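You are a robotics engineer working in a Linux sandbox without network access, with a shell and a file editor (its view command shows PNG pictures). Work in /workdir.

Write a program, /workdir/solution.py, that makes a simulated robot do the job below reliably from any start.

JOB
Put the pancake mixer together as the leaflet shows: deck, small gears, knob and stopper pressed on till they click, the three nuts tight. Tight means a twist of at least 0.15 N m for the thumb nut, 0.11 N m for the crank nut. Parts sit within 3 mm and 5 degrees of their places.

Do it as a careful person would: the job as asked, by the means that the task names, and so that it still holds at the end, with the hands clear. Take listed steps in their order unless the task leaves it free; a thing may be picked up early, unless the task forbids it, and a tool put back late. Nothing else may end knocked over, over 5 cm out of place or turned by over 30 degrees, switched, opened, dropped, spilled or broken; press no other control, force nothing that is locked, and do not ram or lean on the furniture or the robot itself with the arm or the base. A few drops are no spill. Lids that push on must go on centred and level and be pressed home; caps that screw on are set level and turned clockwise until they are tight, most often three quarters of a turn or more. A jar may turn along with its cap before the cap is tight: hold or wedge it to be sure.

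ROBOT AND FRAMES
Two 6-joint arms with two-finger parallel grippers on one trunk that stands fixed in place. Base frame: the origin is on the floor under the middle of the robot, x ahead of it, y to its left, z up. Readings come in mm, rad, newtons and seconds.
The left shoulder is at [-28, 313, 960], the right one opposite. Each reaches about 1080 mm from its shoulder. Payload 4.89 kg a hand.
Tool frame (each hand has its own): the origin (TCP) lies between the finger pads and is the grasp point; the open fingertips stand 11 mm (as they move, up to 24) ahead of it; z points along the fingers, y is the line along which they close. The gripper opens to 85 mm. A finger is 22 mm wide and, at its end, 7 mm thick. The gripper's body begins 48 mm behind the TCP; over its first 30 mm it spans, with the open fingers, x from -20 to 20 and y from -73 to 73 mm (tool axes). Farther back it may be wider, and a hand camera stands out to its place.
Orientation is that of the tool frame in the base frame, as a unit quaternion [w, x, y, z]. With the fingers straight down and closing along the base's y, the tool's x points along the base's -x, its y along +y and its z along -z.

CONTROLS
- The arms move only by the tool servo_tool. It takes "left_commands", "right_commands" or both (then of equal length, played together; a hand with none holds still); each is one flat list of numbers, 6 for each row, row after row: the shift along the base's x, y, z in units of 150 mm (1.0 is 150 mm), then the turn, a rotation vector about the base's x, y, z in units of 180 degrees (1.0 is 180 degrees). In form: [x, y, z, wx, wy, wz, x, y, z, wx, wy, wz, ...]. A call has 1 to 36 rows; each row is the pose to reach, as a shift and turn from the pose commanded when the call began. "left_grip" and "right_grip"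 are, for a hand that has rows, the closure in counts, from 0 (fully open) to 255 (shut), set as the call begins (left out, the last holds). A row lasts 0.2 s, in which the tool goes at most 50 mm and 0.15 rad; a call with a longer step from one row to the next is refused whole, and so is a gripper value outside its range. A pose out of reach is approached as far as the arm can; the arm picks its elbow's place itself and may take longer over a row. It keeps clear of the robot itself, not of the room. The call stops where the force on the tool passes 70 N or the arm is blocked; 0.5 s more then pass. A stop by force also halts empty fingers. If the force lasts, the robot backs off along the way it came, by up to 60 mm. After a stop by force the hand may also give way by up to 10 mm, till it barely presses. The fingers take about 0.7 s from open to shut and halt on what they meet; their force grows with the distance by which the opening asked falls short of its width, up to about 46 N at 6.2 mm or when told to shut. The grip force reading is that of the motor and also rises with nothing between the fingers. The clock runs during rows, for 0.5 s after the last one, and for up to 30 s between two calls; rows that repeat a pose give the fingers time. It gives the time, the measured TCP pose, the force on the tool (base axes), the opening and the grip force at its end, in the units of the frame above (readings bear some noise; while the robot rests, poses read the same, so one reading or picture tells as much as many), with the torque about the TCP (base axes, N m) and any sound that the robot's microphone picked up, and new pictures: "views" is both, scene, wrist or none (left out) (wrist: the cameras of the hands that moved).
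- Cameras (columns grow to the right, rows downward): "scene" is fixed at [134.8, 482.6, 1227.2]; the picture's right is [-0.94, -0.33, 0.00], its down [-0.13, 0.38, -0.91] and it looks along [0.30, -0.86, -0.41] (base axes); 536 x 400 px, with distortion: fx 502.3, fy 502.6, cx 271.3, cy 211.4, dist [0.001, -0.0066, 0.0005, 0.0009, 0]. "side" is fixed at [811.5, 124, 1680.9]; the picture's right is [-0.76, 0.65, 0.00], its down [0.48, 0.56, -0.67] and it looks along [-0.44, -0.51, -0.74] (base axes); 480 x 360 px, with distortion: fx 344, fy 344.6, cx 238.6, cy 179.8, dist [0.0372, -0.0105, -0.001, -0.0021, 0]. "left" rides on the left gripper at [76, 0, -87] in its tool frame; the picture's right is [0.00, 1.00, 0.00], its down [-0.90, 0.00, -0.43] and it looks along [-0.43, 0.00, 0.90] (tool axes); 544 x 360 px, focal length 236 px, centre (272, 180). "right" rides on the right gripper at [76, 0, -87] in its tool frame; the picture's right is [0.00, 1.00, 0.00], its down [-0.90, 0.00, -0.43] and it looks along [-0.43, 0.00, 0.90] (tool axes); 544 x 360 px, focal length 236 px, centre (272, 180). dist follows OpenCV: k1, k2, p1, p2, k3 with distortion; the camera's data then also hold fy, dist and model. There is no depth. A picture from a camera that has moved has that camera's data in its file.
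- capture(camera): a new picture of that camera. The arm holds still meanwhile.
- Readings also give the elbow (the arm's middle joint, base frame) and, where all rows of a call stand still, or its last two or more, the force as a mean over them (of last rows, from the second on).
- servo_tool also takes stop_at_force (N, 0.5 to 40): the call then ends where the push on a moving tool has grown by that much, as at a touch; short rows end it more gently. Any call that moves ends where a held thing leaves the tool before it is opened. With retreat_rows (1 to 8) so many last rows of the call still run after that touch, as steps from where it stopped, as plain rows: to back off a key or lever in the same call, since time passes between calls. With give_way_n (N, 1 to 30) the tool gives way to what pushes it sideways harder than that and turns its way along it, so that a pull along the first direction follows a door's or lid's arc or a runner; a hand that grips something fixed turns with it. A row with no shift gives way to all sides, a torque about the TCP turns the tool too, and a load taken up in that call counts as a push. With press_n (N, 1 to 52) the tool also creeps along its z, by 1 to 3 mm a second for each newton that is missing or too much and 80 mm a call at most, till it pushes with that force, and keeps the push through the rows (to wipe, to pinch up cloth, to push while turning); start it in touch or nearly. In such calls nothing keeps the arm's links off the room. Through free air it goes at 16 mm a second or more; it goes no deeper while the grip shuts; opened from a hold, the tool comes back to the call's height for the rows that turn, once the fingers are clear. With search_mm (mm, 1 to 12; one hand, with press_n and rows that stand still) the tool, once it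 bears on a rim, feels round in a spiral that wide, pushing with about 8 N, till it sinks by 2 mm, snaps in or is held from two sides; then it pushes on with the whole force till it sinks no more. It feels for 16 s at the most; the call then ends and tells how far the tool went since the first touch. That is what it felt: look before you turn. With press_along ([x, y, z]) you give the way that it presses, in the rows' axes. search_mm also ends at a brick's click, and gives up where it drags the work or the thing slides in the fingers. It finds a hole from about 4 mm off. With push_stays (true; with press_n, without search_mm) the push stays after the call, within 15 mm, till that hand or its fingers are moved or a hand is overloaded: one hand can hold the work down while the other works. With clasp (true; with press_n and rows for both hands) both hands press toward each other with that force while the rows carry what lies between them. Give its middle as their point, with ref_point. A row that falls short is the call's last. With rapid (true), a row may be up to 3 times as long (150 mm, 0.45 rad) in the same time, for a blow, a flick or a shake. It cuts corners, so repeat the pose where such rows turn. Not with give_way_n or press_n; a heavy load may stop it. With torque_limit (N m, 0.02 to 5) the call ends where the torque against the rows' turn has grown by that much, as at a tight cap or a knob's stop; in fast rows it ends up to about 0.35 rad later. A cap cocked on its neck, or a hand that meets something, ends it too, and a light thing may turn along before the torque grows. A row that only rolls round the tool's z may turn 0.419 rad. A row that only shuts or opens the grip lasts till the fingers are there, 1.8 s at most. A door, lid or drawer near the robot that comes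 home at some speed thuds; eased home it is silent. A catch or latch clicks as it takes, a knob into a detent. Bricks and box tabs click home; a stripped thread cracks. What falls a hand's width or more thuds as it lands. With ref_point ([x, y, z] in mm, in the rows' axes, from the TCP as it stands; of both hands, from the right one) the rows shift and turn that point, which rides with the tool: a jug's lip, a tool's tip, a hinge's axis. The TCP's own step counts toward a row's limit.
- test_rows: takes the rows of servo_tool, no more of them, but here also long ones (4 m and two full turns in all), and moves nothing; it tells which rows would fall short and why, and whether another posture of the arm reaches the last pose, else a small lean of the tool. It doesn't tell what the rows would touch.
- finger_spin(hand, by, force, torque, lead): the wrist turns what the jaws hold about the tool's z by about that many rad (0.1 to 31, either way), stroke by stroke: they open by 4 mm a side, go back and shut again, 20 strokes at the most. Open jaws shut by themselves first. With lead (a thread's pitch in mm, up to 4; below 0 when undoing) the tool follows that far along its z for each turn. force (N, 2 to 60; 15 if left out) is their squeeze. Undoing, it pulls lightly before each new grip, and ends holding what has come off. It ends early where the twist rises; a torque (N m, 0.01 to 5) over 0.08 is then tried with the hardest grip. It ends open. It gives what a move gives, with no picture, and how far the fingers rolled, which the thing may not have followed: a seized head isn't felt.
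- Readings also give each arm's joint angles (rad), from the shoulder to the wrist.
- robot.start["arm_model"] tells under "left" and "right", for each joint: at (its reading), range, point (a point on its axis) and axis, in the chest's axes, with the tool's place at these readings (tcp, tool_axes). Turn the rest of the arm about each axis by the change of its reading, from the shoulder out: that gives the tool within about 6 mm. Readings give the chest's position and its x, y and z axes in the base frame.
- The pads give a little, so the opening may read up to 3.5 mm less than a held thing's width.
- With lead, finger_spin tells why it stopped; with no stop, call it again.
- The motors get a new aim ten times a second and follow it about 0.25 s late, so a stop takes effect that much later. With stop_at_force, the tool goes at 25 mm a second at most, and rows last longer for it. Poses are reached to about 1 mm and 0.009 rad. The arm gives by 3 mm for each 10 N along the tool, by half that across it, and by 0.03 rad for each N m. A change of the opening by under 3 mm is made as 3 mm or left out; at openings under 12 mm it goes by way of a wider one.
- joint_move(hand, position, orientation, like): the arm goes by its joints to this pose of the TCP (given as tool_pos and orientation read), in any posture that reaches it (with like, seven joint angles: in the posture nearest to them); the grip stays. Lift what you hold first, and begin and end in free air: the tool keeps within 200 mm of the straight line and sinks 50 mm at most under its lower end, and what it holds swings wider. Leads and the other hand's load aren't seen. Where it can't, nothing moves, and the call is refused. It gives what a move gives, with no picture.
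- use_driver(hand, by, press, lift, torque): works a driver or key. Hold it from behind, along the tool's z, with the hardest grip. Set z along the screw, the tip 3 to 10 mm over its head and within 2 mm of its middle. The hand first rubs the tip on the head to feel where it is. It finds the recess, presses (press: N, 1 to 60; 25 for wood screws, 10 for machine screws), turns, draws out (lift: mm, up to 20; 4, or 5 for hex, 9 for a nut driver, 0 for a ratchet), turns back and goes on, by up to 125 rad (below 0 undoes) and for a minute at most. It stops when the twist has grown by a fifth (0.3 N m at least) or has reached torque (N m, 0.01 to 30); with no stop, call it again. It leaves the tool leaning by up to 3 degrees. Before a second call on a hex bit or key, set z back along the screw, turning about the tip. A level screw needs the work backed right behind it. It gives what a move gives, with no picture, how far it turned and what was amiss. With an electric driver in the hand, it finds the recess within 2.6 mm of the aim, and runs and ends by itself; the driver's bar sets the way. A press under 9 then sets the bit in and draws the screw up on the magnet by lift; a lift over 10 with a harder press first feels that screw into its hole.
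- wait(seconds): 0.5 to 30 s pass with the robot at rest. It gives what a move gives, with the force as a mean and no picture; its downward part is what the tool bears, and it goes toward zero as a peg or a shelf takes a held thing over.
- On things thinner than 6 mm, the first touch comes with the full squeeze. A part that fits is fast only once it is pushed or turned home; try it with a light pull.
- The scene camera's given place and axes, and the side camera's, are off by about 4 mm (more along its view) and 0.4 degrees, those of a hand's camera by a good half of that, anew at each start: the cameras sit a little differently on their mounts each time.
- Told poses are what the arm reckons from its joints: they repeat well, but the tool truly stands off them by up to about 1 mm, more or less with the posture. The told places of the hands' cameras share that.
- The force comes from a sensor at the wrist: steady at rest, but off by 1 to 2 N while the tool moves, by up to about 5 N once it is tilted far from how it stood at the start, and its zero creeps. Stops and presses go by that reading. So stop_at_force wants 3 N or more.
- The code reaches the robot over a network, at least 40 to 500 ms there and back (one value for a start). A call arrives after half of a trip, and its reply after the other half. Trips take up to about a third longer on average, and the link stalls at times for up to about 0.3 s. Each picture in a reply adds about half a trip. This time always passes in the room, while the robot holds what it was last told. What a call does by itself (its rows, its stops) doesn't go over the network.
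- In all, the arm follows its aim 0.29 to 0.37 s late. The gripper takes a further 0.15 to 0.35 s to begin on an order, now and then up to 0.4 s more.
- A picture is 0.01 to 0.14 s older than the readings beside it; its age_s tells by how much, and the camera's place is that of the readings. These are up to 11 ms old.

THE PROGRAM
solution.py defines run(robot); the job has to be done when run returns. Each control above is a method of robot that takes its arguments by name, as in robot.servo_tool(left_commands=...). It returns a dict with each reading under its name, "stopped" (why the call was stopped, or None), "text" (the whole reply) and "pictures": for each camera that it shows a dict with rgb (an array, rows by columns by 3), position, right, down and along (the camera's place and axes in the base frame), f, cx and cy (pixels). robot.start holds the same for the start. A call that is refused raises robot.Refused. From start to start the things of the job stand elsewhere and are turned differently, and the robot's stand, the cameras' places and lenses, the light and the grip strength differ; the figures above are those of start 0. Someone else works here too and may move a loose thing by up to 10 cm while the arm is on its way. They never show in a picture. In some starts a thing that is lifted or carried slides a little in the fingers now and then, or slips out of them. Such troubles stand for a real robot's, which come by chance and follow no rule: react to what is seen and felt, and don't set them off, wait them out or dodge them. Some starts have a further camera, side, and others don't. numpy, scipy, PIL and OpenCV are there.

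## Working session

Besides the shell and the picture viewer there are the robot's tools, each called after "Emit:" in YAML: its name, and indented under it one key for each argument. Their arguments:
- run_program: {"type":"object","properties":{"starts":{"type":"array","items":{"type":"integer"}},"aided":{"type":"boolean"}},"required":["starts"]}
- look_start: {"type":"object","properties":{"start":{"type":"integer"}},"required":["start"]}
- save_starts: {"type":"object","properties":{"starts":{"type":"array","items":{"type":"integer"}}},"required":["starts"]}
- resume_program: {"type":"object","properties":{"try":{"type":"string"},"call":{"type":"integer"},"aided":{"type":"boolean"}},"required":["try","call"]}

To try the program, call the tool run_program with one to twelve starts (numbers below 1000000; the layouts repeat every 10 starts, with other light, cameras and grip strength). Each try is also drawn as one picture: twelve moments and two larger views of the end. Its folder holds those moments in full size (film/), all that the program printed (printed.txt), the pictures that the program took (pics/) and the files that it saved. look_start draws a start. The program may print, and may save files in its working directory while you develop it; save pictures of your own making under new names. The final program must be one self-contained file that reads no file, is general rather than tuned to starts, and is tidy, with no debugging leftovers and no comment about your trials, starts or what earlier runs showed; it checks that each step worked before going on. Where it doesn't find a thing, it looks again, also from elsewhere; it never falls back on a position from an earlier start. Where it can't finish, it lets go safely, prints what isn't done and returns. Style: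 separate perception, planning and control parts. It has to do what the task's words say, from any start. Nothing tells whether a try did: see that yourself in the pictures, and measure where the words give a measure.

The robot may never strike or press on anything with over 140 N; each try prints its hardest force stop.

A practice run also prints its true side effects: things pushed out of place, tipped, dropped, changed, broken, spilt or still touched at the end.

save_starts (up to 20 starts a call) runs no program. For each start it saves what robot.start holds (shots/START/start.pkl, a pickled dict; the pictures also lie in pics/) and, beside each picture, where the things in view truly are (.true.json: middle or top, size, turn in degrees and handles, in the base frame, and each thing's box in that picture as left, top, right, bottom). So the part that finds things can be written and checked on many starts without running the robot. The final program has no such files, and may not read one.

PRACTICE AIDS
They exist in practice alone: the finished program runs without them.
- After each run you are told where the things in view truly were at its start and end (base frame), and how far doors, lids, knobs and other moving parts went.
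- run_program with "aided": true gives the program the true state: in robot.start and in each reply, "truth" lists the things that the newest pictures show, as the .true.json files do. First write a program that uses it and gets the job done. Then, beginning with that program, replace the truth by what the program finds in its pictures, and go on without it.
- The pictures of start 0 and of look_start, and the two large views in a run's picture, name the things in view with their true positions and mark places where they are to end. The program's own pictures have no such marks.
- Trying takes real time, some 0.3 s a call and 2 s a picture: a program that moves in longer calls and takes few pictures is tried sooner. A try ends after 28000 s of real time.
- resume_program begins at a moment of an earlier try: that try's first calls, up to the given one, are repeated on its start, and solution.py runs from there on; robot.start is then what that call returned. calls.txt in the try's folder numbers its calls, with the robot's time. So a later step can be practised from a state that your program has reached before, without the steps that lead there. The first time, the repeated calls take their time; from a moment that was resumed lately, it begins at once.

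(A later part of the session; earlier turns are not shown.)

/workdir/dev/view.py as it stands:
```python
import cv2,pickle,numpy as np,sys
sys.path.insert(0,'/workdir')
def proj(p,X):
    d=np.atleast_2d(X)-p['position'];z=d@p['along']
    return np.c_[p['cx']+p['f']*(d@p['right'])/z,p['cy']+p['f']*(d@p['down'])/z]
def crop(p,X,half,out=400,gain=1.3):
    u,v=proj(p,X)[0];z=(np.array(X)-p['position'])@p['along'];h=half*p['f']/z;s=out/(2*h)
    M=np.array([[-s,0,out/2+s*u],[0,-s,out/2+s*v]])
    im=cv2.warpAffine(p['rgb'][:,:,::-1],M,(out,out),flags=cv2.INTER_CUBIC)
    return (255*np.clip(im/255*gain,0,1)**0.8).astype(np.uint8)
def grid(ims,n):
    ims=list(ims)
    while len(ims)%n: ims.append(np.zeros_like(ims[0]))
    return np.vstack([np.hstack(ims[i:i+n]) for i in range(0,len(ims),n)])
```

```bash
cd /workdir && cat src/20_fit.py src/40_kin.py dev/h0.py dev/dims.py dev/e5.py
```

```text
# ======================================================================================
# Perception: pictures and the fitting of shapes to them
# ======================================================================================


def sample(image, pixels):
    """Bilinear samples of an image at an array of (column, row) places."""
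    flat = pixels.reshape(len(pixels), -1, 2).astype(np.float32)
    values = cv2.remap(image, flat[..., 0], flat[..., 1], cv2.INTER_LINEAR, borderMode=cv2.BORDER_REPLICATE)
    return values.reshape(pixels.shape[:-1] + image.shape[2:])


class Lens:
    """A pinhole camera at a pose whose axes are the picture's right, its down and the way it looks."""

    def __init__(self, camera, focal, centre):
        self.camera, self.focal, self.centre = camera, focal, np.array(centre, float)

    @property
    def eye(self):
        return self.camera[:3, 3]

    def depth(self, points):
        return (points - self.eye) @ self.camera[:3, 2]

    def project(self, points):
        local = (points - self.eye) @ self.camera[:3, :3]
        return self.centre + self.focal * local[..., :2] / np.maximum(local[..., 2:], 1.0)

    def rays(self, pixels):
        flat = (np.asarray(pixels, float) - self.centre) / self.focal
        return unit(np.concatenate([flat, np.ones_like(flat[..., :1])], -1)) @ self.camera[:3, :3].T

    def at_height(self, pixels, height):
        rays = self.rays(pixels)
        return self.eye + rays * ((height - self.eye[2]) / np.minimum(rays[..., 2:], -1e-3))


class View(Lens):
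    """A picture of the hand camera. `free` marks the pixels that the gripper does not cover."""

    def __init__(self, rgb, camera, focal, centre, free=None):
        super().__init__(camera, focal, centre)
        self.image = cv2.GaussianBlur(rgb.astype(np.float32), (0, 0), 0.6)
        self.free = np.ones(rgb.shape[:2], np.float32) if free is None else free.astype(np.float32)
        self.free[:3] = self.free[-3:] = self.free[:, :3] = self.free[:, -3:] = 0
        self.floor = 0.25 * np.percentile(self.image, 80)

    def shows(self, points):
        return sample(self.free, self.project(points)) > 0.99

    def trace(self, points, tangents):
        """Where edge points fall in the picture, and the directions across the edge there."""
        pixels = self.project(points)
        along = unit(self.project(points + 0.1 * tangents) - pixels)
        return pixels, np.c_[-along[:, 1], along[:, 0]]

    def find_edges(self, pixels, normals, reach):
        """For each place: how far along its normal the nearest clear edge lies, and that edge's contrast."""
        across = np.arange(-reach - 1.0, reach + 1.01, 0.5)
        sideways = np.array([-0.7, 0.0, 0.7])[:, None, None] * np.c_[normals[:, 1], -normals[:, 0]][:, None, None]
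        lines = pixels[:, None, None] + across[:, None] * normals[:, None, None] + sideways
        profile = sample(self.image, lines).mean(1)
        slope = np.linalg.norm(profile[:, 2:] - profile[:, :-2], axis=-1)
        contrast = slope / (profile[:, 1:-1].mean(-1) + self.floor)
        peaks = (slope[:, 1:-1] >= slope[:, :-2]) & (slope[:, 1:-1] > slope[:, 2:])
        merit = peaks * np.sqrt(contrast[:, 1:-1]) * np.exp(-0.5 * (across[2:-2] / (0.8 * reach)) ** 2)
        best, rows = merit.argmax(1) + 1, np.arange(len(pixels))
        before, peak, after = (slope[rows, best + k] for k in (-1, 0, 1))
        offset = across[1:-1][best] + 0.25 * (before - after) / np.minimum(before - 2 * peak + after, -1e-6)
        found = merit.max(1) > 0
        return np.where(found, offset, 0.0), np.where(found, contrast[rows, best], 0.0)


def visible_edges(shape, placed, view, others=()):
    """The shape's edge points and tangents that show in the view, in the shape's frame."""
    points, tangents = shape.edges(apply(inverse(placed), view.eye))
    world = apply(placed, points)
    seen = view.shows(world)
    for other, there in others:
        back = inverse(there)
        seen &= ~other.hides(apply(back, world), apply(back, view.eye), depth=0.0)
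    return points[seen], tangents[seen]


def edge_terms(placed, view, points, tangents, reach):
    """Edge points in the world, their offsets in pixels, their weights, and how a shift moves them."""
    world = apply(placed, points)
    pixels, normals = view.trace(world, tangents @ placed[:3, :3].T)
    offsets, contrast = view.find_edges(pixels, normals, reach)
    weights = np.clip((contrast - 0.015) / 0.1, 0, 1) / (1 + (offsets / (0.3 * reach)) ** 2)
    flat = (pixels - view.centre) / view.focal
    gain = np.c_[normals, -np.sum(normals * flat, 1)] @ view.camera[:3, :3].T
    return world, offsets, weights, gain * (view.focal / view.depth(world))[:, None]


def twisted(placed, pivot, twist):
    """The pose after a shift twist[:3] and a turn twist[3:] about the pivot."""
    rotation = turn(twist[3:])
    return pose(pivot + twist[:3] + rotation @ (placed[:3, 3] - pivot), rotation @ placed[:3, :3])


def stiffness(axes, shifts, turns):
    """A prior's information matrix, from its spreads along and about the given axes."""
    matrix = np.zeros((6, 6))
    matrix[:3, :3] = axes @ np.diag(np.power(shifts, -2.0)) @ axes.T
    matrix[3:, 3:] = axes @ np.diag(np.power(turns, -2.0)) @ axes.T
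    return matrix


LOOSE = stiffness(np.eye(3), (20, 20, 20), (1, 1, 1))


def refine(shape, placed, views, others=(), reaches=(5, 3, 2), prior=LOOSE, pivot=None, anchor=None):
    """Moves the shape till its edges lie on those of the views. The prior holds it to the anchor pose."""
    anchor = placed if anchor is None else anchor
    pivot = shape.middle if pivot is None else pivot
    for reach in reaches:
        edges = [(view, *visible_edges(shape, placed, view, others)) for view in views]
        edges = [entry for entry in edges if len(entry[1]) > 5]
        for _ in range(3 if edges else 0):
            middle = apply(placed, pivot)
            world, offsets, weights, gain = (np.concatenate(column) for column in
                                             zip(*(edge_terms(placed, *entry, reach) for entry in edges)))
            rows = np.c_[gain, np.cross(world - middle, gain)]
            drift = np.r_[middle - apply(anchor, pivot), turn_between(anchor, placed)]
            system = rows.T @ (rows * weights[:, None]) + prior + 0.05 * LOOSE
            if not shape.period:
                system[3:, 3:] += 1e6 * np.outer(placed[:3, 2], placed[:3, 2])
            placed = twisted(placed, middle, np.linalg.solve(system, rows.T @ (weights * offsets) - prior @ drift))
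    return placed


class Kinematics:
    """Closed-form model of the right arm with its elbow up, measured from the robot's arm model."""

    def __init__(self, start):
        model = start["arm_model"]["right"]
        point = np.array(model["point"]) + start["chest position"]
        axis = np.array(model["axis"])
        tcp = np.array(model["tcp"]) + start["chest position"]

        def across(v, direction):
            return np.linalg.norm(v - (v @ direction) * direction)

        self.base = point[0]
        self.upper = across(point[3] - point[1], axis[1])
        self.fore = across(point[4] - point[3], axis[1])
        self.side = abs((point[5] - point[0]) @ axis[1])
        self.wrist = abs((point[6] - point[5]) @ axis[5])
        self.hand = abs((tcp - point[5]) @ axis[6])
        self.elbow_range = (model["range"][3][0] + 0.25, model["range"][3][1] - 0.12)
        self.roll_limit = model["range"][6][1] - 0.08

    def _frame(self, position, direction):
        """The wrist's middle, the arm's forward and sideways directions, and the tool's x at zero roll."""
        centre = position - self.hand * direction
        offset = centre - self.base
        reach = np.maximum(np.hypot(offset[..., 0], offset[..., 1]), self.side + 1)
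        pan = np.arctan2(offset[..., 1], offset[..., 0]) - np.arcsin(self.side / reach)
        forward = np.stack([np.cos(pan), np.sin(pan), 0 * pan], -1)
        sideways = np.cross(EZ, forward)
        return centre, forward, sideways, unit(np.cross(sideways, direction))

    def roll(self, tools):
        """The angle of the last joint."""
        direction = tools[..., :3, 2]
        neutral = self._frame(tools[..., :3, 3], direction)[3]
        x = tools[..., :3, 0]
        return np.arctan2(np.sum(np.cross(neutral, x) * direction, -1), np.sum(neutral * x, -1))

    def tool(self, position, direction, roll):
        """The tool pose with its z along direction and the last joint at roll."""
        direction = unit(direction)
        x = turn(direction * roll) @ self._frame(np.asarray(position, float), direction)[3]
        return pose(position, np.column_stack([x, np.cross(direction, x), direction]))

    def solve(self, tools):
        """Whether each pose is within reach, and the middles of the balls that cover the arm's links."""
        position, direction = tools[..., :3, 3], tools[..., :3, 2]
        centre, forward, sideways, neutral = self._frame(position, direction)
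        wrist = centre + self.wrist * neutral
        out, up = np.sum((wrist - self.base) * forward, -1), wrist[..., 2] - self.base[2]
        cosine = (out ** 2 + up ** 2 - self.upper ** 2 - self.fore ** 2) / (2 * self.upper * self.fore)
        bend = np.arccos(np.clip(cosine, -1, 1))
        lift = np.arctan2(up, out) + np.arctan2(self.fore * np.sin(bend), self.upper + self.fore * np.cos(bend))
        elbow = self.base + self.upper * (np.cos(lift)[..., None] * forward + np.sin(lift)[..., None] * EZ)
        knuckle = wrist - self.side * sideways
        reachable = ((bend > self.elbow_range[0]) & (bend < self.elbow_range[1]) & (out > 0)
                     & (np.abs(self.roll(tools)) < self.roll_limit)
                     & (np.abs(np.sum(sideways * direction, -1)) < 0.9))
        links = [(elbow + self.side * sideways, elbow, 2), (elbow, knuckle, 7), (knuckle - 20 * sideways, wrist, 3),
                 (wrist + 15 * neutral, centre, 2), (centre - 15 * direction, centre + 90 * direction, 3)]
        return reachable, np.stack([a + t * (b - a) for a, b, n in links for t in np.linspace(0, 1, n)], -2)

    def path(self, start, end):
        """Poses from start to end, one servo row apart, along which the last joint stays in its range."""
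        ends = np.array([start, end])
        rolls, offsets = self.roll(ends), ends[:, :3, 3] - self.base
        bearings = np.arctan2(offsets[:, 1], offsets[:, 0])
        radii = np.hypot(offsets[:, 0], offsets[:, 1])

        def at(t):
            arc = self.base + np.interp(t, (0, 1), radii) * heading(np.interp(t, (0, 1), bearings))
            position = (1 - t) * start[:3, 3] + t * end[:3, 3]
            if abs(bearings[1] - bearings[0]) > 0.5:
                position[:2] = arc[:2]
            return self.tool(position, (1 - t) * start[:3, 2] + t * end[:3, 2], np.interp(t, (0, 1), rolls))

        probe = [at(t) for t in np.linspace(0, 1, 9)]
        pace = max(max(np.linalg.norm(b[:3, 3] - a[:3, 3]) / 42, np.linalg.norm(turn_between(a, b)) / 0.13)
                   for a, b in zip(probe, probe[1:]))
        count = max(1, int(np.ceil(8 * pace)))
        return [at(t) for t in np.arange(1, count + 1) / count]

import pickle,time
def rd(r,h='right'):
    q=r[h+'_orientation'];return pose(r[h+'_tool_pos'],Rotation.from_quat([q[1],q[2],q[3],q[0]]).as_matrix())
class H:
    def __init__(s,robot):
        s.r=robot;s.last=robot.start;s.k=Kinematics(robot.start);s.log=[]
    @property
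    def T(s): return rd(s.last)
    def go(s,T,grip=None,hold=1,**kw):
        P=s.k.path(s.T,T);P+=[P[-1]]*hold
        while P:
            o=s.T;n=min(len(P),18);rows=[np.r_[(p[:3,3]-o[:3,3])/150,turn_between(o,p)/np.pi] for p in P[:n]];P=P[n:]
            a={} if grip is None else {'right_grip':grip}
            s.last=s.r.servo_tool(right_commands=[float(x) for x in np.concatenate(rows)],**a,**kw)
            if s.last['stopped']: print('STOP',s.last['stopped']);return
            if 'reach' in s.last['text']: print('SHORT',np.round(T[:3,3]),[l for l in s.last['text'].split('\n') if 'reach' in l]);return
    def shot(s,n):
        r=s.r.capture(camera='right');s.log.append(dict(name=n,pic=r['pictures']['right'],tool=s.T,opening=s.last['right_opening'],truth=r.get('truth'),q=s.last['right_joint angles']));return r
def park(robot):
    o=rd(robot.start,'left')[:3,3];t=np.array([380,560,1180.]);a=o+[0,0,max(0,1120-o[2])]
    pts=[o+(a-o)*i/3 for i in (1,2,3)]+[a+(t-a)*i/18 for i in range(1,19)]
    r=robot.servo_tool(left_commands=[float(x) for p in pts for x in np.r_[(p-o)/150,0,0,0]]);print(r['stopped'],r['left_tool_pos'],r['left_elbow']);return r
import sys,pickle;sys.path.insert(0,'/workdir/dev')
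import view as V
for f in ['00_head','10_shapes','15_parts','20_fit']: exec(open(f'/workdir/src/{f}.py').read())
def mk(p): return View(p['rgb'],pose(p['position'],np.column_stack([p['right'],p['down'],p['along']])),p['f'],(p['cx']-.5,p['cy']-.5))
def draw(shape,T,v,half,out=330,others=()):
    c=apply(T,shape.middle);u=v.project(c);s=out/(2*half*v.focal/v.depth(c))
    im=cv2.warpAffine(v.image[:,:,::-1],np.array([[s,0,out/2-s*u[0]],[0,s,out/2-s*u[1]]]),(out,out),flags=cv2.INTER_CUBIC)
    im=(255*np.clip(im/(v.floor*4.6),0,1)**.7).astype(np.uint8)
    for q in v.project(apply(T,visible_edges(shape,T,v,others)[0])): cv2.circle(im,tuple(np.int32(((q-u)*s+out/2)*8)),9,(0,255,255),-1,cv2.LINE_AA,3)
    return im
def quality(shape,T,vs):
    w=[edge_terms(T,v,*visible_edges(shape,T,v),2)[2] for v in vs];return np.concatenate(w).mean()
def start_fit(name,t,vs):
    sh=S[name];best=None
    yaws=[rad(t['yaw'])+sh.period*i/4 for i in range(4)] if sh.period and sh.period<1 else [rad(t['yaw'])]
    for y in yaws:
        T=level([0,0,0],y);T=shifted(T,t['centre']-apply(T,sh.middle));T=refine(sh,T,vs,reaches=(4,3,2,2));q=quality(sh,T,vs)
        if best is None or q>best[0]:best=(q,T)
    return best
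def dimfit(sh,cases):
    """per (ring) radial and height corrections, marginalising pose"""
    keys={};A=[];
    N=200;H=np.zeros((N,N));g=np.zeros(N);cnt=np.zeros(N)
    lathes=sh.bodies+sh.holes
    for T,vs in cases:
        rows=[];o=[];w=[]
        for v in vs:
            p,t=visible_edges(sh,T,v)
            if len(p)<5: continue
            W,off,wt,gain=edge_terms(T,v,p,t,2);gl=gain@T[:3,:3]
            R=np.zeros((len(p),N+6));R[:,N:]=np.c_[gain,np.cross(W-T[:3,3],gain)]
            d=np.abs([l.distance(p) for l in lathes]);d[:len(sh.bodies)]+=.01
            for i in range(len(p)):
                side=abs(t[i,2])>.1
                li=int(np.argmin(d[:,i]));l=lathes[li];pr=np.array(l.profile)
                c=np.array(l.at,float)
                if l.to: e=np.subtract(l.to,l.at);c=c+np.clip((p[i,:2]-c)@e/(e@e),0,1)*e
                rr=np.linalg.norm(p[i,:2]-c);out=np.r_[(p[i,:2]-c)/rr,0]
                if side:
                    j=np.searchsorted(pr[:,0],p[i,2])-1;k=(li,'side',round(pr[j,0],1),round(pr[j+1,0],1))
                    R[i,keys.setdefault(k+('r',),len(keys))]=gl[i]@out;cnt[keys[k+('r',)]]+=wt[i]
                else:
                    j=np.argmin(np.abs(pr[:,0]-p[i,2])*10+np.abs(pr[:,1]-rr)*.1);k=(li,'rim',round(pr[j,0],1),round(pr[j,1],1))
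                    R[i,keys.setdefault(k+('r',),len(keys))]=gl[i]@out;R[i,keys.setdefault(k+('z',),len(keys))]=gl[i,2];cnt[keys[k+('r',)]]+=wt[i]
                if l.at!=(0,0) and not l.to: R[i,keys.setdefault((li,'at',*l.at,'out'),len(keys))]=gl[i]@np.r_[unit(l.at),0]
            rows.append(R);o.append(off);w.append(wt)
        R=np.vstack(rows);o=np.concatenate(o);w=np.concatenate(w);M=R.T@(R*w[:,None]);b=R.T@(w*o)
        K=np.linalg.inv(M[N:,N:]+np.eye(6)*1e-2);H+=M[:N,:N]-M[:N,N:]@K@M[N:,:N];g+=b[:N]-M[:N,N:]@K@b[N:]
    x=np.linalg.solve(H+np.eye(N)*2,g)
    for k in sorted(keys):
        if k[-1]=='r': print('   ',k[:-1],'dr %.2f'%x[keys[k]],('dz %.2f'%x[keys[k[:-1]+('z',)]]) if k[1]=='rim' else '','n',int(cnt[keys[k]]))
        if k[-1]=='out': print('   ',k,'%.2f'%x[keys[k]])
if __name__=='__main__':
    D=[pickle.load(open(f'/workdir/data/d{s}.pkl','rb')) for s in range(10)]
    ims=[]
    for name in S:
        if len(sys.argv)>1 and not any(a in name for a in sys.argv[1:]):continue
        cases=[]
        for s,d in enumerate(D):
            ls=[l for l in d['log'] if l['name']==name]
            for i in range(0,len(ls),3):
                t=ls[i]['thing']
                if t['tilt'] or not any(u['name']==name and u['centre']==t['centre'] for u in ls[i+2]['truth']):continue
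                vs=[mk(l['pic']) for l in ls[i:i+3]];q,T=start_fit(name,t,vs);cases.append((T,vs,q,np.r_[apply(T,S[name].middle)-t['centre'],np.degrees(tilt_of(T))]))
        E=np.array([c[3] for c in cases]);print(name,len(cases),'q',np.round([c[2] for c in cases],2),'err',np.round(np.median(E,0),1),np.round(E.std(0),1))
        dimfit(S[name],[c[:2] for c in cases])
        T,vs=max(cases,key=lambda c:c[2])[:2];ims+=[draw(S[name],T,v,S[name].radius*1.15,400) for v in vs[1:]]
    cv2.imwrite('/workdir/tmp/a.png',V.grid(ims,4))
def run(robot):
    h=H(robot);h.last=park(robot);k=h.k
    h.go(shifted(h.T,[0,0,1050-h.T[2,3]]))
    c=np.array([499,-80,760.]);f=unit(np.r_[(c-k.base)[:2],0]);s=np.cross(EZ,f)
    def aim(c,d,roll,dist,n,off=0):
        p=c.copy()
        for i in range(4):
            T=k.tool(p,d,roll);R=T[:3,:3];p=c-R@np.array([-0.43+off,0,0.903])*dist-R@[76,0,-87.4]
        T=k.tool(p,d,roll)
        if not k.solve(T)[0] : print('skip',n,roll);return
        if np.linalg.norm(T[:3,3]-h.T[:3,3])>60 and min(T[2,3],h.T[2,3])<880:
            h.go(shifted(h.T,[0,0,max(0,910-h.T[2,3])]),hold=0);h.go(shifted(T,[0,0,max(0,910-T[2,3])]),hold=0)
        h.go(T);h.shot(n);h.log[-1]['cmd']=T
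    for r in [0,60,120,165,-60,-120,-165]:
        T=k.tool(c+[0,0,135],-EZ,rad(r));h.go(T);h.shot('roll');h.log[-1]['cmd']=T
    for d in [f*.45,-f*.45,s*.45,-s*.45]:
        for r in [-90,0,90]: aim(c,-EZ+d,rad(r),250,'tilt')
    for o in [f*90,-f*60,s*110,-s*110]:
        T=k.tool(c+o+[0,0,125],-EZ,-.3);h.go(T);h.shot('shift');h.log[-1]['cmd']=T
    aim(c,-EZ+f*.9,0,260,'low');aim(c,-EZ+s*.8,rad(-90),260,'low');aim(c,-EZ+s*.8,rad(90),260,'low')
    for g in [255,180,90,0]:
        h.go(k.tool([400,-190,900],-EZ,.5),grip=g,hold=3);h.shot('fingers');h.go(k.tool([400,-190,785],-EZ,.5),hold=2)
        z=[]
        for i in range(2):
            h.go(shifted(h.T,[0,0,-30]),stop_at_force=4);z.append((h.T[2,3],h.last['right_force'][2]))
            h.go(shifted(h.T,[0,0,6]))
        print('touch',g,h.last['right_opening'],z)
    print(h.last['text'])
    h.go(shifted(h.T,[0,0,130]))
    for n,c,dist in [('large gear wheel',[315,-261,775],190),('small gear',[421,-274,757],160),('filler stopper',[526,-270,762],160)]:
        c=np.array(c,float)
        for r,d in [(0,-EZ),(60,-EZ),(120,-EZ),(100,-EZ-EY*.5),(60,-EZ-EY*.5+EX*.3),(0,-EZ-EX*.4)]: aim(c,d,rad(r),dist,n)
    h.go(shifted(h.T,[0,0,950-h.T[2,3]]))
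    for r in [0,90,-90]: aim(np.array([412,-462,845.]),-EZ,rad(r),260,'mixer bowl')
    aim(np.array([412,-462,820.]),-EZ-EY*.9,rad(90),330,'mixer bowl')
    pickle.dump(dict(log=h.log),open('log.pkl','wb'))
```

```bash
cd /workdir && cat dump.py && python3 dump.py | head -150; cat dev/view.py; python3 - <<'E'
import pickle
d=pickle.load(open('data/d7.pkl','rb'))
for t in d['things']: print(t)
E
```

```text
import json,glob,pickle,sys
for s in range(20):
    d=pickle.load(open(f'shots/{s}/start.pkl','rb'))
    print('==',s,d['left_tool_pos'],d['right_tool_pos'],d['chest position'],list(d['pictures']), [round(float(p['f'])) for p in d['pictures'].values()])
    seen={}
    for f in glob.glob(f'shots/{s}/pics/*.true.json'):
        for t in json.load(open(f))['things']:
            seen[(t['name'],tuple(t['centre']))]=t
    if s<11:
      for k in sorted(seen):
        t=seen[k]; print('   ',t['name'],t['centre'],t['size'],t['yaw'],t['tilt'],t['foot_top_z'],{a:b for a,b in t.items() if a not in('name','centre','size','yaw','tilt','foot_top_z','box')} or '')
== 0 [466.0, -88.1, 1074.0] [207.6, -923.2, 1107.9] [0.1, -0.1, 960.0] ['scene', 'right', 'left', 'side'] [502, 236, 236, 344]
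    crank arm [507.0, -861.0, 762.0] [80.0, 30.0, 28.0] -92.0 12 [740.0, 784.0] 
    crank knob [481.0, -749.0, 764.0] [27.0, 27.0, 31.0] 135.0 0 [749.0, 780.0] 
    crank nut [462.0, -591.0, 757.0] [27.0, 26.0, 16.0] 17.0 0 [749.0, 764.0] 
    filler stopper [461.0, -257.0, 760.0] [32.0, 32.0, 23.0] -154.0 0 [749.0, 772.0] 
    gear cover [346.0, -622.0, 767.0] [168.0, 76.0, 36.0] -135.0 0 [749.0, 785.0] 
    gear deck [528.0, -71.0, 785.0] [174.0, 174.0, 73.0] 63.0 5 [737.0, 832.0] 
    large gear wheel [544.0, -244.0, 774.0] [59.0, 59.0, 50.0] 21.0 0 [749.0, 799.0] 
    mixer bowl [429.0, -407.0, 792.0] [174.0, 174.0, 105.0] -101.0 0 [740.0, 845.0] 
    plastic board [438.0, -147.0, 744.0] [270.0, 250.0, 9.0] -94.0 0 [740.0, 749.0] 
    small gear [342.0, -14.0, 755.0] [23.0, 23.0, 12.0] -117.0 0 [749.0, 761.0] 
    small gear [355.0, -129.0, 755.0] [23.0, 23.0, 12.0] 115.0 0 [749.0, 761.0] 
    thumb nut [401.0, -820.0, 757.0] [24.0, 23.0, 16.0] -27.0 0 [749.0, 764.0] 
    thumb nut [417.0, -756.0, 757.0] [24.0, 23.0, 16.0] 124.0 0 [749.0, 764.0] 
    wire beater [344.0, -844.0, 802.0] [36.0, 36.0, 106.0] -84.0 0 [749.0, 855.0] 
    wire beater [624.0, -718.0, 756.0] [36.0, 36.0, 106.0] -82.0 86 [731.0, 780.0] 
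== 1 [559.0, -40.7, 1082.3] [207.8, -920.7, 1020.3] [0.1, -0.0, 960.0] ['scene', 'right', 'left', 'side'] [561, 236, 236, 479]
    crank arm [508.0, -943.0, 763.0] [80.0, 30.0, 28.0] -64.0 0 [749.0, 777.0] 
    crank knob [588.0, -906.0, 752.0] [27.0, 27.0, 31.0] -84.0 80 [731.0, 774.0] 
    crank nut [573.0, -859.0, 753.0] [27.0, 26.0, 16.0] 160.0 30 [738.0, 768.0] 
    filler stopper [497.0, -279.0, 760.0] [32.0, 32.0, 23.0] -133.0 0 [749.0, 772.0] 
    gear cover [356.0, -875.0, 767.0] [168.0, 76.0, 36.0] -77.0 0 [749.0, 785.0] 
    gear deck [510.0, -129.0, 785.0] [174.0, 174.0, 73.0] 61.0 0 [749.0, 822.0] 
    large gear wheel [322.0, -330.0, 774.0] [59.0, 59.0, 50.0] -145.0 0 [749.0, 799.0] 
    mixer bowl [467.0, -539.0, 792.0] [174.0, 174.0, 105.0] 174.0 0 [740.0, 845.0] 
    plastic board [439.0, -820.0, 762.0] [270.0, 250.0, 45.0] -90.0 0 [740.0, 785.0] 
    plastic board [446.0, -232.0, 744.0] [270.0, 250.0, 9.0] -99.0 0 [740.0, 749.0] 
    small gear [356.0, -177.0, 755.0] [23.0, 23.0, 12.0] -99.0 0 [749.0, 761.0] 
    small gear [424.0, -298.0, 755.0] [23.0, 23.0, 12.0] 149.0 0 [749.0, 761.0] 
    thumb nut [382.0, -686.0, 757.0] [24.0, 23.0, 16.0] 97.0 0 [749.0, 764.0] 
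    thumb nut [556.0, -704.0, 757.0] [24.0, 23.0, 16.0] -6.0 0 [749.0, 764.0] 
    wire beater [336.0, -728.0, 802.0] [36.0, 36.0, 106.0] -97.0 0 [749.0, 855.0] 
    wire beater [529.0, -795.0, 802.0] [36.0, 36.0, 106.0] -90.0 0 [749.0, 855.0] 
== 2 [465.8, -90.4, 1059.0] [394.6, -450.9, 1043.4] [0.1, 0.3, 960.2] ['scene', 'right', 'left', 'side'] [543, 236, 236, 465]
    crank arm [442.0, -920.0, 758.0] [80.0, 30.0, 28.0] 2.0 23 [738.0, 778.0] 
    crank knob [503.0, -639.0, 764.0] [27.0, 27.0, 31.0] -57.0 0 [749.0, 780.0] 
    crank nut [545.0, -718.0, 757.0] [27.0, 26.0, 16.0] 41.0 0 [749.0, 764.0] 
    filler stopper [512.0, -262.0, 760.0] [32.0, 32.0, 23.0] -4.0 0 [749.0, 772.0] 
    gear cover [402.0, -732.0, 767.0] [168.0, 76.0, 36.0] -86.0 0 [749.0, 785.0] 
    gear deck [560.0, -136.0, 785.0] [174.0, 174.0, 73.0] -93.0 0 [749.0, 822.0] 
    large gear wheel [363.0, -284.0, 769.0] [59.0, 59.0, 50.0] 55.0 24 [732.0, 807.0] 
    mixer bowl [528.0, -470.0, 792.0] [174.0, 174.0, 105.0] -166.0 0 [740.0, 845.0] 
    plastic board [483.0, -767.0, 762.0] [270.0, 250.0, 45.0] -86.0 0 [740.0, 785.0] 
    plastic board [512.0, -155.0, 744.0] [270.0, 250.0, 9.0] -96.0 0 [740.0, 749.0] 
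    small gear [382.0, -83.0, 751.0] [23.0, 23.0, 12.0] -96.0 90 [737.0, 765.0] 
    small gear [447.0, -262.0, 755.0] [23.0, 23.0, 12.0] -92.0 0 [749.0, 761.0] 
    thumb nut [472.0, -736.0, 757.0] [24.0, 23.0, 16.0] 62.0 0 [749.0, 764.0] 
    thumb nut [605.0, -737.0, 757.0] [24.0, 23.0, 16.0] -92.0 0 [749.0, 764.0] 
    wire beater [551.0, -955.0, 756.0] [36.0, 36.0, 106.0] -5.0 87 [731.0, 780.0] 
    wire beater [672.0, -833.0, 756.0] [36.0, 36.0, 106.0] -89.0 86 [727.0, 785.0] 
== 3 [466.1, -89.6, 1064.4] [332.3, -511.2, 1118.8] [0.0, -0.0, 960.0] ['scene', 'right', 'left', 'side'] [561, 236, 236, 429]
    crank arm [490.0, -862.0, 762.0] [80.0, 30.0, 28.0] 77.0 12 [739.0, 784.0] 
    crank knob [635.0, -721.0, 753.0] [27.0, 27.0, 31.0] -104.0 79 [732.0, 774.0] 
    crank nut [503.0, -697.0, 757.0] [27.0, 26.0, 16.0] 65.0 0 [749.0, 764.0] 
    filler stopper [446.0, -136.0, 760.0] [32.0, 32.0, 23.0] 25.0 0 [749.0, 772.0] 
    gear cover [363.0, -632.0, 764.0] [168.0, 76.0, 36.0] -90.0 7 [739.0, 790.0] 
    gear deck [522.0, -3.0, 784.0] [174.0, 174.0, 73.0] -15.0 6 [737.0, 831.0] 
    large gear wheel [394.0, -295.0, 765.0] [59.0, 59.0, 50.0] -24.0 0 [740.0, 790.0] 
    mixer bowl [577.0, -442.0, 792.0] [174.0, 174.0, 105.0] -2.0 0 [740.0, 845.0] 
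    plastic board [471.0, -143.0, 744.0] [270.0, 250.0, 9.0] -96.0 0 [740.0, 749.0] 
    small gear [370.0, -8.0, 755.0] [23.0, 23.0, 12.0] 81.0 0 [749.0, 761.0] 
    small gear [377.0, -191.0, 755.0] [23.0, 23.0, 12.0] 78.0 0 [749.0, 761.0] 
    thumb nut [436.0, -636.0, 757.0] [24.0, 23.0, 16.0] -9.0 0 [749.0, 764.0] 
    thumb nut [445.0, -728.0, 757.0] [24.0, 23.0, 16.0] -123.0 0 [749.0, 764.0] 
    wire beater [579.0, -620.0, 802.0] [36.0, 36.0, 106.0] -90.0 0 [749.0, 855.0] 
    wire beater [677.0, -820.0, 756.0] [36.0, 36.0, 106.0] 102.0 86 [727.0, 785.0] 
== 4 [473.9, -27.7, 1098.5] [350.6, -892.2, 1063.1] [0.1, -0.3, 960.1] ['scene', 'right', 'left', 'side'] [520, 236, 236, 405]
    crank arm [639.0, -767.0, 763.0] [80.0, 30.0, 28.0] 167.0 0 [749.0, 777.0] 
    crank knob [688.0, -861.0, 752.0] [27.0, 27.0, 31.0] 93.0 80 [731.0, 774.0] 
    crank nut [487.0, -863.0, 753.0] [27.0, 26.0, 16.0] 77.0 30 [739.0, 768.0] 
    filler stopper [630.0, -229.0, 760.0] [32.0, 32.0, 23.0] -7.0 0 [749.0, 772.0] 
    gear cover [436.0, -701.0, 767.0] [168.0, 76.0, 36.0] -173.0 0 [749.0, 785.0] 
    gear deck [667.0, -78.0, 783.0] [174.0, 174.0, 73.0] -102.0 5 [736.0, 829.0] 
    large gear wheel [517.0, -278.0, 774.0] [59.0, 59.0, 50.0] 159.0 0 [749.0, 799.0] 
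    mixer bowl [532.0, -438.0, 792.0] [174.0, 174.0, 105.0] -102.0 0 [740.0, 845.0] 
    plastic board [539.0, -720.0, 762.0] [270.0, 250.0, 45.0] -90.0 0 [740.0, 785.0] 
    plastic board [539.0, -149.0, 744.0] [270.0, 250.0, 9.0] -98.0 0 [740.0, 749.0] 
    small gear [424.0, -7.0, 751.0] [23.0, 23.0, 12.0] 59.0 35 [737.0, 765.0] 
    small gear [522.0, -175.0, 755.0] [23.0, 23.0, 12.0] -121.0 0 [749.0, 761.0] 
    thumb nut [560.0, -681.0, 757.0] [24.0, 23.0, 16.0] 139.0 0 [749.0, 764.0] 
    thumb nut [561.0, -576.0, 751.0] [24.0, 23.0, 16.0] -3.0 49 [737.0, 765.0] 
    wire beater [417.0, -835.0, 802.0] [36.0, 36.0, 106.0] 58.0 0 [749.0, 855.0] 
    wire beater [680.0, -705.0, 793.0] [36.0, 36.0, 106.0] -67.0 0 [740.0, 846.0] 
== 5 [555.3, -76.4, 1019.4] [438.5, -504.2, 1075.5] [-0.1, -0.2, 960.0] ['scene', 'right', 'left', 'side'] [561, 236, 236, 479]
    crank arm [620.0, -883.0, 763.0] [80.0, 30.0, 28.0] 160.0 0 [749.0, 777.0] 
    crank knob [718.0, -806.0, 764.0] [27.0, 27.0, 31.0] -6.0 0 [749.0, 780.0] 
    crank nut [530.0, -913.0, 753.0] [27.0, 26.0, 16.0] 27.0 30 [738.0, 768.0] 
    filler stopper [522.0, -230.0, 756.0] [32.0, 32.0, 23.0] 50.0 47 [732.0, 780.0] 
    gear cover [566.0, -755.0, 767.0] [168.0, 76.0, 36.0] -83.0 0 [749.0, 785.0] 
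    gear deck [774.0, -99.0, 783.0] [174.0, 174.0, 73.0] 174.0 5 [736.0, 829.0] 
    large gear wheel [516.0, -309.0, 769.0] [59.0, 59.0, 50.0] 162.0 21 [732.0, 806.0] 
    mixer bowl [609.0, -483.0, 792.0] [174.0, 174.0, 105.0] 163.0 0 [740.0, 845.0] 
    plastic board [654.0, -190.0, 744.0] [270.0, 250.0, 9.0] -88.0 0 [740.0, 749.0] 
    small gear [521.0, -171.0, 751.0] [23.0, 23.0, 12.0] -37.0 38 [737.0, 766.0] 
    small gear [552.0, -94.0, 755.0] [23.0, 23.0, 12.0] -88.0 0 [749.0, 761.0] 
    thumb nut [623.0, -676.0, 757.0] [24.0, 23.0, 16.0] 82.0 0 [749.0, 764.0] 
    thumb nut [759.0, -883.0, 757.0] [24.0, 23.0, 16.0] 56.0 0 [749.0, 764.0] 
    wire beater [662.0, -756.0, 802.0] [36.0, 36.0, 106.0] 154.0 0 [749.0, 855.0] 
    wire beater [819.0, -699.0, 756.0] [36.0, 36.0, 106.0] 120.0 87 [728.0, 784.0] 
== 6 [469.3, -69.4, 1098.7] [207.9, -916.5, 1056.5] [0.1, -0.0, 960.1] ['scene', 'right', 'left', 'side'] [561, 236, 236, 338]
    crank arm [457.0, -870.0, 763.0] [80.0, 30.0, 28.0] -90.0 0 [749.0, 777.0] 
    crank knob [461.0, -790.0, 764.0] [27.0, 27.0, 31.0] -145.0 0 [749.0, 780.0] 
    crank nut [307.0, -926.0, 753.0] [27.0, 26.0, 16.0] 26.0 31 [738.0, 769.0] 
    filler stopper [326.0, -265.0, 760.0] [32.0, 32.0, 23.0] 135.0 0 [749.0, 772.0] 
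    gear cover [358.0, -754.0, 767.0] [168.0, 76.0, 36.0] 95.0 0 [749.0, 785.0] 
    gear deck [501.0, -250.0, 785.0] [174.0, 174.0, 73.0] 171.0 0 [749.0, 822.0] 
    large gear wheel [359.0, -350.0, 774.0] [59.0, 59.0, 50.0] -89.0 0 [749.0, 799.0] 
    mixer bowl [402.0, -555.0, 792.0] [174.0, 174.0, 105.0] -174.0 0 [740.0, 845.0] 
    plastic board [439.0, -820.0, 762.0] [270.0, 250.0, 45.0] -90.0 0 [740.0, 785.0] 
    plastic board [441.0, -253.0, 744.0] [270.0, 250.0, 9.0] -89.0 0 [740.0, 749.0] 
    small gear [312.0, -117.0, 751.0] [23.0, 23.0, 12.0] -17.0 35 [737.0, 765.0] 
    small gear [453.0, -401.0, 751.0] [23.0, 23.0, 12.0] -179.0 90 [737.0, 765.0] 
    thumb nut [518.0, -838.0, 757.0] [24.0, 23.0, 16.0] 179.0 0 [749.0, 764.0] 
    thumb nut [574.0, -896.0, 750.0] [24.0, 23.0, 16.0] 62.0 18 [737.0, 762.0] 
    wire beater [463.0, -951.0, 802.0] [36.0, 36.0, 106.0] -75.0 0 [749.0, 855.0] 
    wire beater [629.0, -778.0, 756.0] [36.0, 36.0, 106.0] 97.0 86 [731.0, 780.0] 
== 7 [555.5, -73.7, 1080.9] [360.6, -479.8, 1014.2] [-0.0, 0.0, 960.0] ['scene', 'right', 'left', 'side'] [509, 236, 236, 290]
    crank arm [477.0, -815.0, 763.0] [80.0, 30.0, 28.0] -86.0 0 [749.0, 777.0] 
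    crank knob [462.0, -715.0, 764.0] [27.0, 27.0, 31.0] 102.0 0 [749.0, 780.0] 
    crank nut [338.0, -912.0, 754.0] [27.0, 26.0, 16.0] -8.0 35 [737.0, 770.0] 
    filler stopper [526.0, -270.0, 760.0] [32.0, 32.0, 23.0] 162.0 0 [749.0, 772.0] 
    gear cover [375.0, -731.0, 767.0] [168.0, 76.0, 36.0] -86.0 0 [749.0, 785.0] 
    gear deck [499.0, -80.0, 785.0] [174.0, 174.0, 73.0] 31.0 0 [749.0, 822.0] 
    large gear wheel [315.0, -261.0, 774.0] [59.0, 59.0, 50.0] -102.0 0 [749.0, 799.0] 
    mixer bowl [412.0, -462.0, 792.0] [174.0, 174.0, 105.0] 132.0 0 [740.0, 845.0] 
    plastic board [444.0, -166.0, 744.0] [270.0, 250.0, 9.0] -93.0 0 [740.0, 749.0] 
    plastic board [456.0, -766.0, 762.0] [270.0, 250.0, 45.0] -86.0 0 [740.0, 785.0] 
    small gear [309.0, -192.0, 751.0] [23.0, 23.0, 12.0] 0.0 36 [739.0, 763.0] 
    small gear [421.0, -274.0, 755.0] [23.0, 23.0, 12.0] 72.0 0 [749.0, 761.0] 
    thumb nut [436.0, -892.0, 757.0] [24.0, 23.0, 16.0] -51.0 0 [749.0, 764.0] 
    thumb nut [555.0, -799.0, 757.0] [24.0, 23.0, 16.0] -133.0 0 [749.0, 764.0] 
    wire beater [482.0, -644.0, 802.0] [36.0, 36.0, 106.0] 128.0 0 [749.0, 855.0] 
    wire beater [565.0, -703.0, 802.0] [36.0, 36.0, 106.0] 91.0 0 [749.0, 855.0] 
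== 8 [556.5, -70.6, 1049.7] [207.2, -916.0, 1020.0] [0.0, 0.0, 960.0] ['scene', 'right', 'left', 'side'] [255, 236, 236, 431]
    crank arm [511.0, -913.0, 763.0] [80.0, 30.0, 28.0] 167.0 0 [749.0, 777.0] 
    crank knob [544.0, -822.0, 764.0] [27.0, 27.0, 31.0] 25.0 0 [749.0, 780.0] 
    crank nut [366.0, -891.0, 757.0] [27.0, 26.0, 16.0] -163.0 0 [749.0, 764.0] 
    filler stopper [593.0, -342.0, 756.0] [32.0, 32.0, 23.0] -177.0 36 [736.0, 776.0] 
    gear cover [425.0, -733.0, 767.0] [168.0, 76.0, 36.0] -97.0 0 [749.0, 785.0] 
    gear deck [532.0, -111.0, 785.0] [174.0, 174.0, 73.0] -159.0 0 [749.0, 822.0] 
    large gear wheel [424.0, -290.0, 774.0] [59.0, 59.0, 50.0] 160.0 0 [749.0, 799.0] 
    mixer bowl [484.0, -484.0, 792.0] [174.0, 174.0, 105.0] 97.0 0 [740.0, 845.0] 
    plastic board [483.0, -191.0, 744.0] [270.0, 250.0, 9.0] -93.0 0 [740.0, 749.0] 
    plastic board [498.0, -781.0, 762.0] [270.0, 250.0, 45.0] -97.0 0 [740.0, 785.0] 
    small gear [335.0, -142.0, 746.0] [23.0, 23.0, 12.0] 38.0 180 [740.0, 752.0] 
    small gear [496.0, -280.0, 755.0] [23.0, 23.0, 12.0] 100.0 0 [749.0, 761.0] 
    thumb nut [512.0, -771.0, 757.0] [24.0, 23.0, 16.0] 26.0 0 [749.0, 764.0] 
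    thumb nut [594.0, -895.0, 757.0] [24.0, 23.0, 16.0] -169.0 0 [749.0, 764.0] 
    wire beater [489.0, -844.0, 802.0] [36.0, 36.0, 106.0] -86.0 0 [749.0, 855.0] 
    wire beater [599.0, -692.0, 802.0] [36.0, 36.0, 106.0] -97.0 0 [749.0, 855.0] 
import cv2,pickle,numpy as np,sys
sys.path.insert(0,'/workdir')
def proj(p,X):
    d=np.atleast_2d(X)-p['position'];z=d@p['along']
    return np.c_[p['cx']+p['f']*(d@p['right'])/z,p['cy']+p['f']*(d@p['down'])/z]
def crop(p,X,half,out=400,gain=1.3):
    u,v=proj(p,X)[0];z=(np.array(X)-p['position'])@p['along'];h=half*p['f']/z;s=out/(2*h)
    M=np.array([[-s,0,out/2+s*u],[0,-s,out/2+s*v]])
    im=cv2.warpAffine(p['rgb'][:,:,::-1],M,(out,out),flags=cv2.INTER_CUBIC)
    return (255*np.clip(im/255*gain,0,1)**0.8).astype(np.uint8)
def grid(ims,n):
    ims=list(ims)
    while len(ims)%n: ims.append(np.zeros_like(ims[0]))
    return np.vstack([np.hstack(ims[i:i+n]) for i in range(0,len(ims),n)])
{'name': 'mixer bowl', 'centre': [412.0, -462.0, 792.0], 'size': [174.0, 174.0, 105.0], 'yaw': 132.0, 'tilt': 0, 'foot_top_z': [740.0, 845.0]}
{'name': 'wire beater', 'centre': [482.0, -644.0, 802.0], 'size': [36.0, 36.0, 106.0], 'yaw': 128.0, 'tilt': 0, 'foot_top_z': [749.0, 855.0]}
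{'name': 'wire beater', 'centre': [565.0, -703.0, 802.0], 'size': [36.0, 36.0, 106.0], 'yaw': 91.0, 'tilt': 0, 'foot_top_z': [749.0, 855.0]}
{'name': 'large gear wheel', 'centre': [315.0, -261.0, 774.0], 'size': [59.0, 59.0, 50.0], 'yaw': -102.0, 'tilt': 0, 'foot_top_z': [749.0, 799.0]}
{'name': 'gear cover', 'centre': [375.0, -731.0, 767.0], 'size': [168.0, 76.0, 36.0], 'yaw': -86.0, 'tilt': 0, 'foot_top_z': [749.0, 785.0]}
{'name': 'crank arm', 'centre': [477.0, -815.0, 763.0], 'size': [80.0, 30.0, 28.0], 'yaw': -86.0, 'tilt': 0, 'foot_top_z': [749.0, 777.0]}
{'name': 'gear deck', 'centre': [499.0, -80.0, 785.0], 'size': [174.0, 174.0, 73.0], 'yaw': 31.0, 'tilt': 0, 'foot_top_z': [749.0, 822.0]}
{'name': 'small gear', 'centre': [309.0, -192.0, 751.0], 'size': [23.0, 23.0, 12.0], 'yaw': 0.0, 'tilt': 36, 'foot_top_z': [739.0, 763.0]}
{'name': 'small gear', 'centre': [421.0, -274.0, 755.0], 'size': [23.0, 23.0, 12.0], 'yaw': 72.0, 'tilt': 0, 'foot_top_z': [749.0, 761.0]}
{'name': 'thumb nut', 'centre': [555.0, -799.0, 757.0], 'size': [24.0, 23.0, 16.0], 'yaw': -133.0, 'tilt': 0, 'foot_top_z': [749.0, 764.0]}
{'name': 'thumb nut', 'centre': [436.0, -892.0, 757.0], 'size': [24.0, 23.0, 16.0], 'yaw': -51.0, 'tilt': 0, 'foot_top_z': [749.0, 764.0]}
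{'name': 'crank nut', 'centre': [338.0, -912.0, 754.0], 'size': [27.0, 26.0, 16.0], 'yaw': -8.0, 'tilt': 35, 'foot_top_z': [737.0, 770.0]}
{'name': 'crank knob', 'centre': [462.0, -715.0, 764.0], 'size': [27.0, 27.0, 31.0], 'yaw': 102.0, 'tilt': 0, 'foot_top_z': [749.0, 780.0]}
{'name': 'filler stopper', 'centre': [526.0, -270.0, 760.0], 'size': [32.0, 32.0, 23.0], 'yaw': 162.0, 'tilt': 0, 'foot_top_z': [749.0, 772.0]}
{'name': 'plastic board', 'centre': [444.0, -166.0, 744.0], 'size': [270.0, 250.0, 9.0], 'yaw': -93.0, 'tilt': 0, 'foot_top_z': [740.0, 749.0]}
{'name': 'plastic board', 'centre': [456.0, -766.0, 762.0], 'size': [270.0, 250.0, 45.0], 'yaw': -86.0, 'tilt': 0, 'foot_top_z': [740.0, 785.0]}
{'name': 'leaflet', 'centre': [732.0, -493.0, 873.0], 'size': [420.0, 193.0, 265.0], 'yaw': -81.0, 'tilt': 0, 'foot_top_z': [740.0, 1005.0]}Exception ignored on flushing sys.stdout:
BrokenPipeError: [Errno 32] Broken pipe
```

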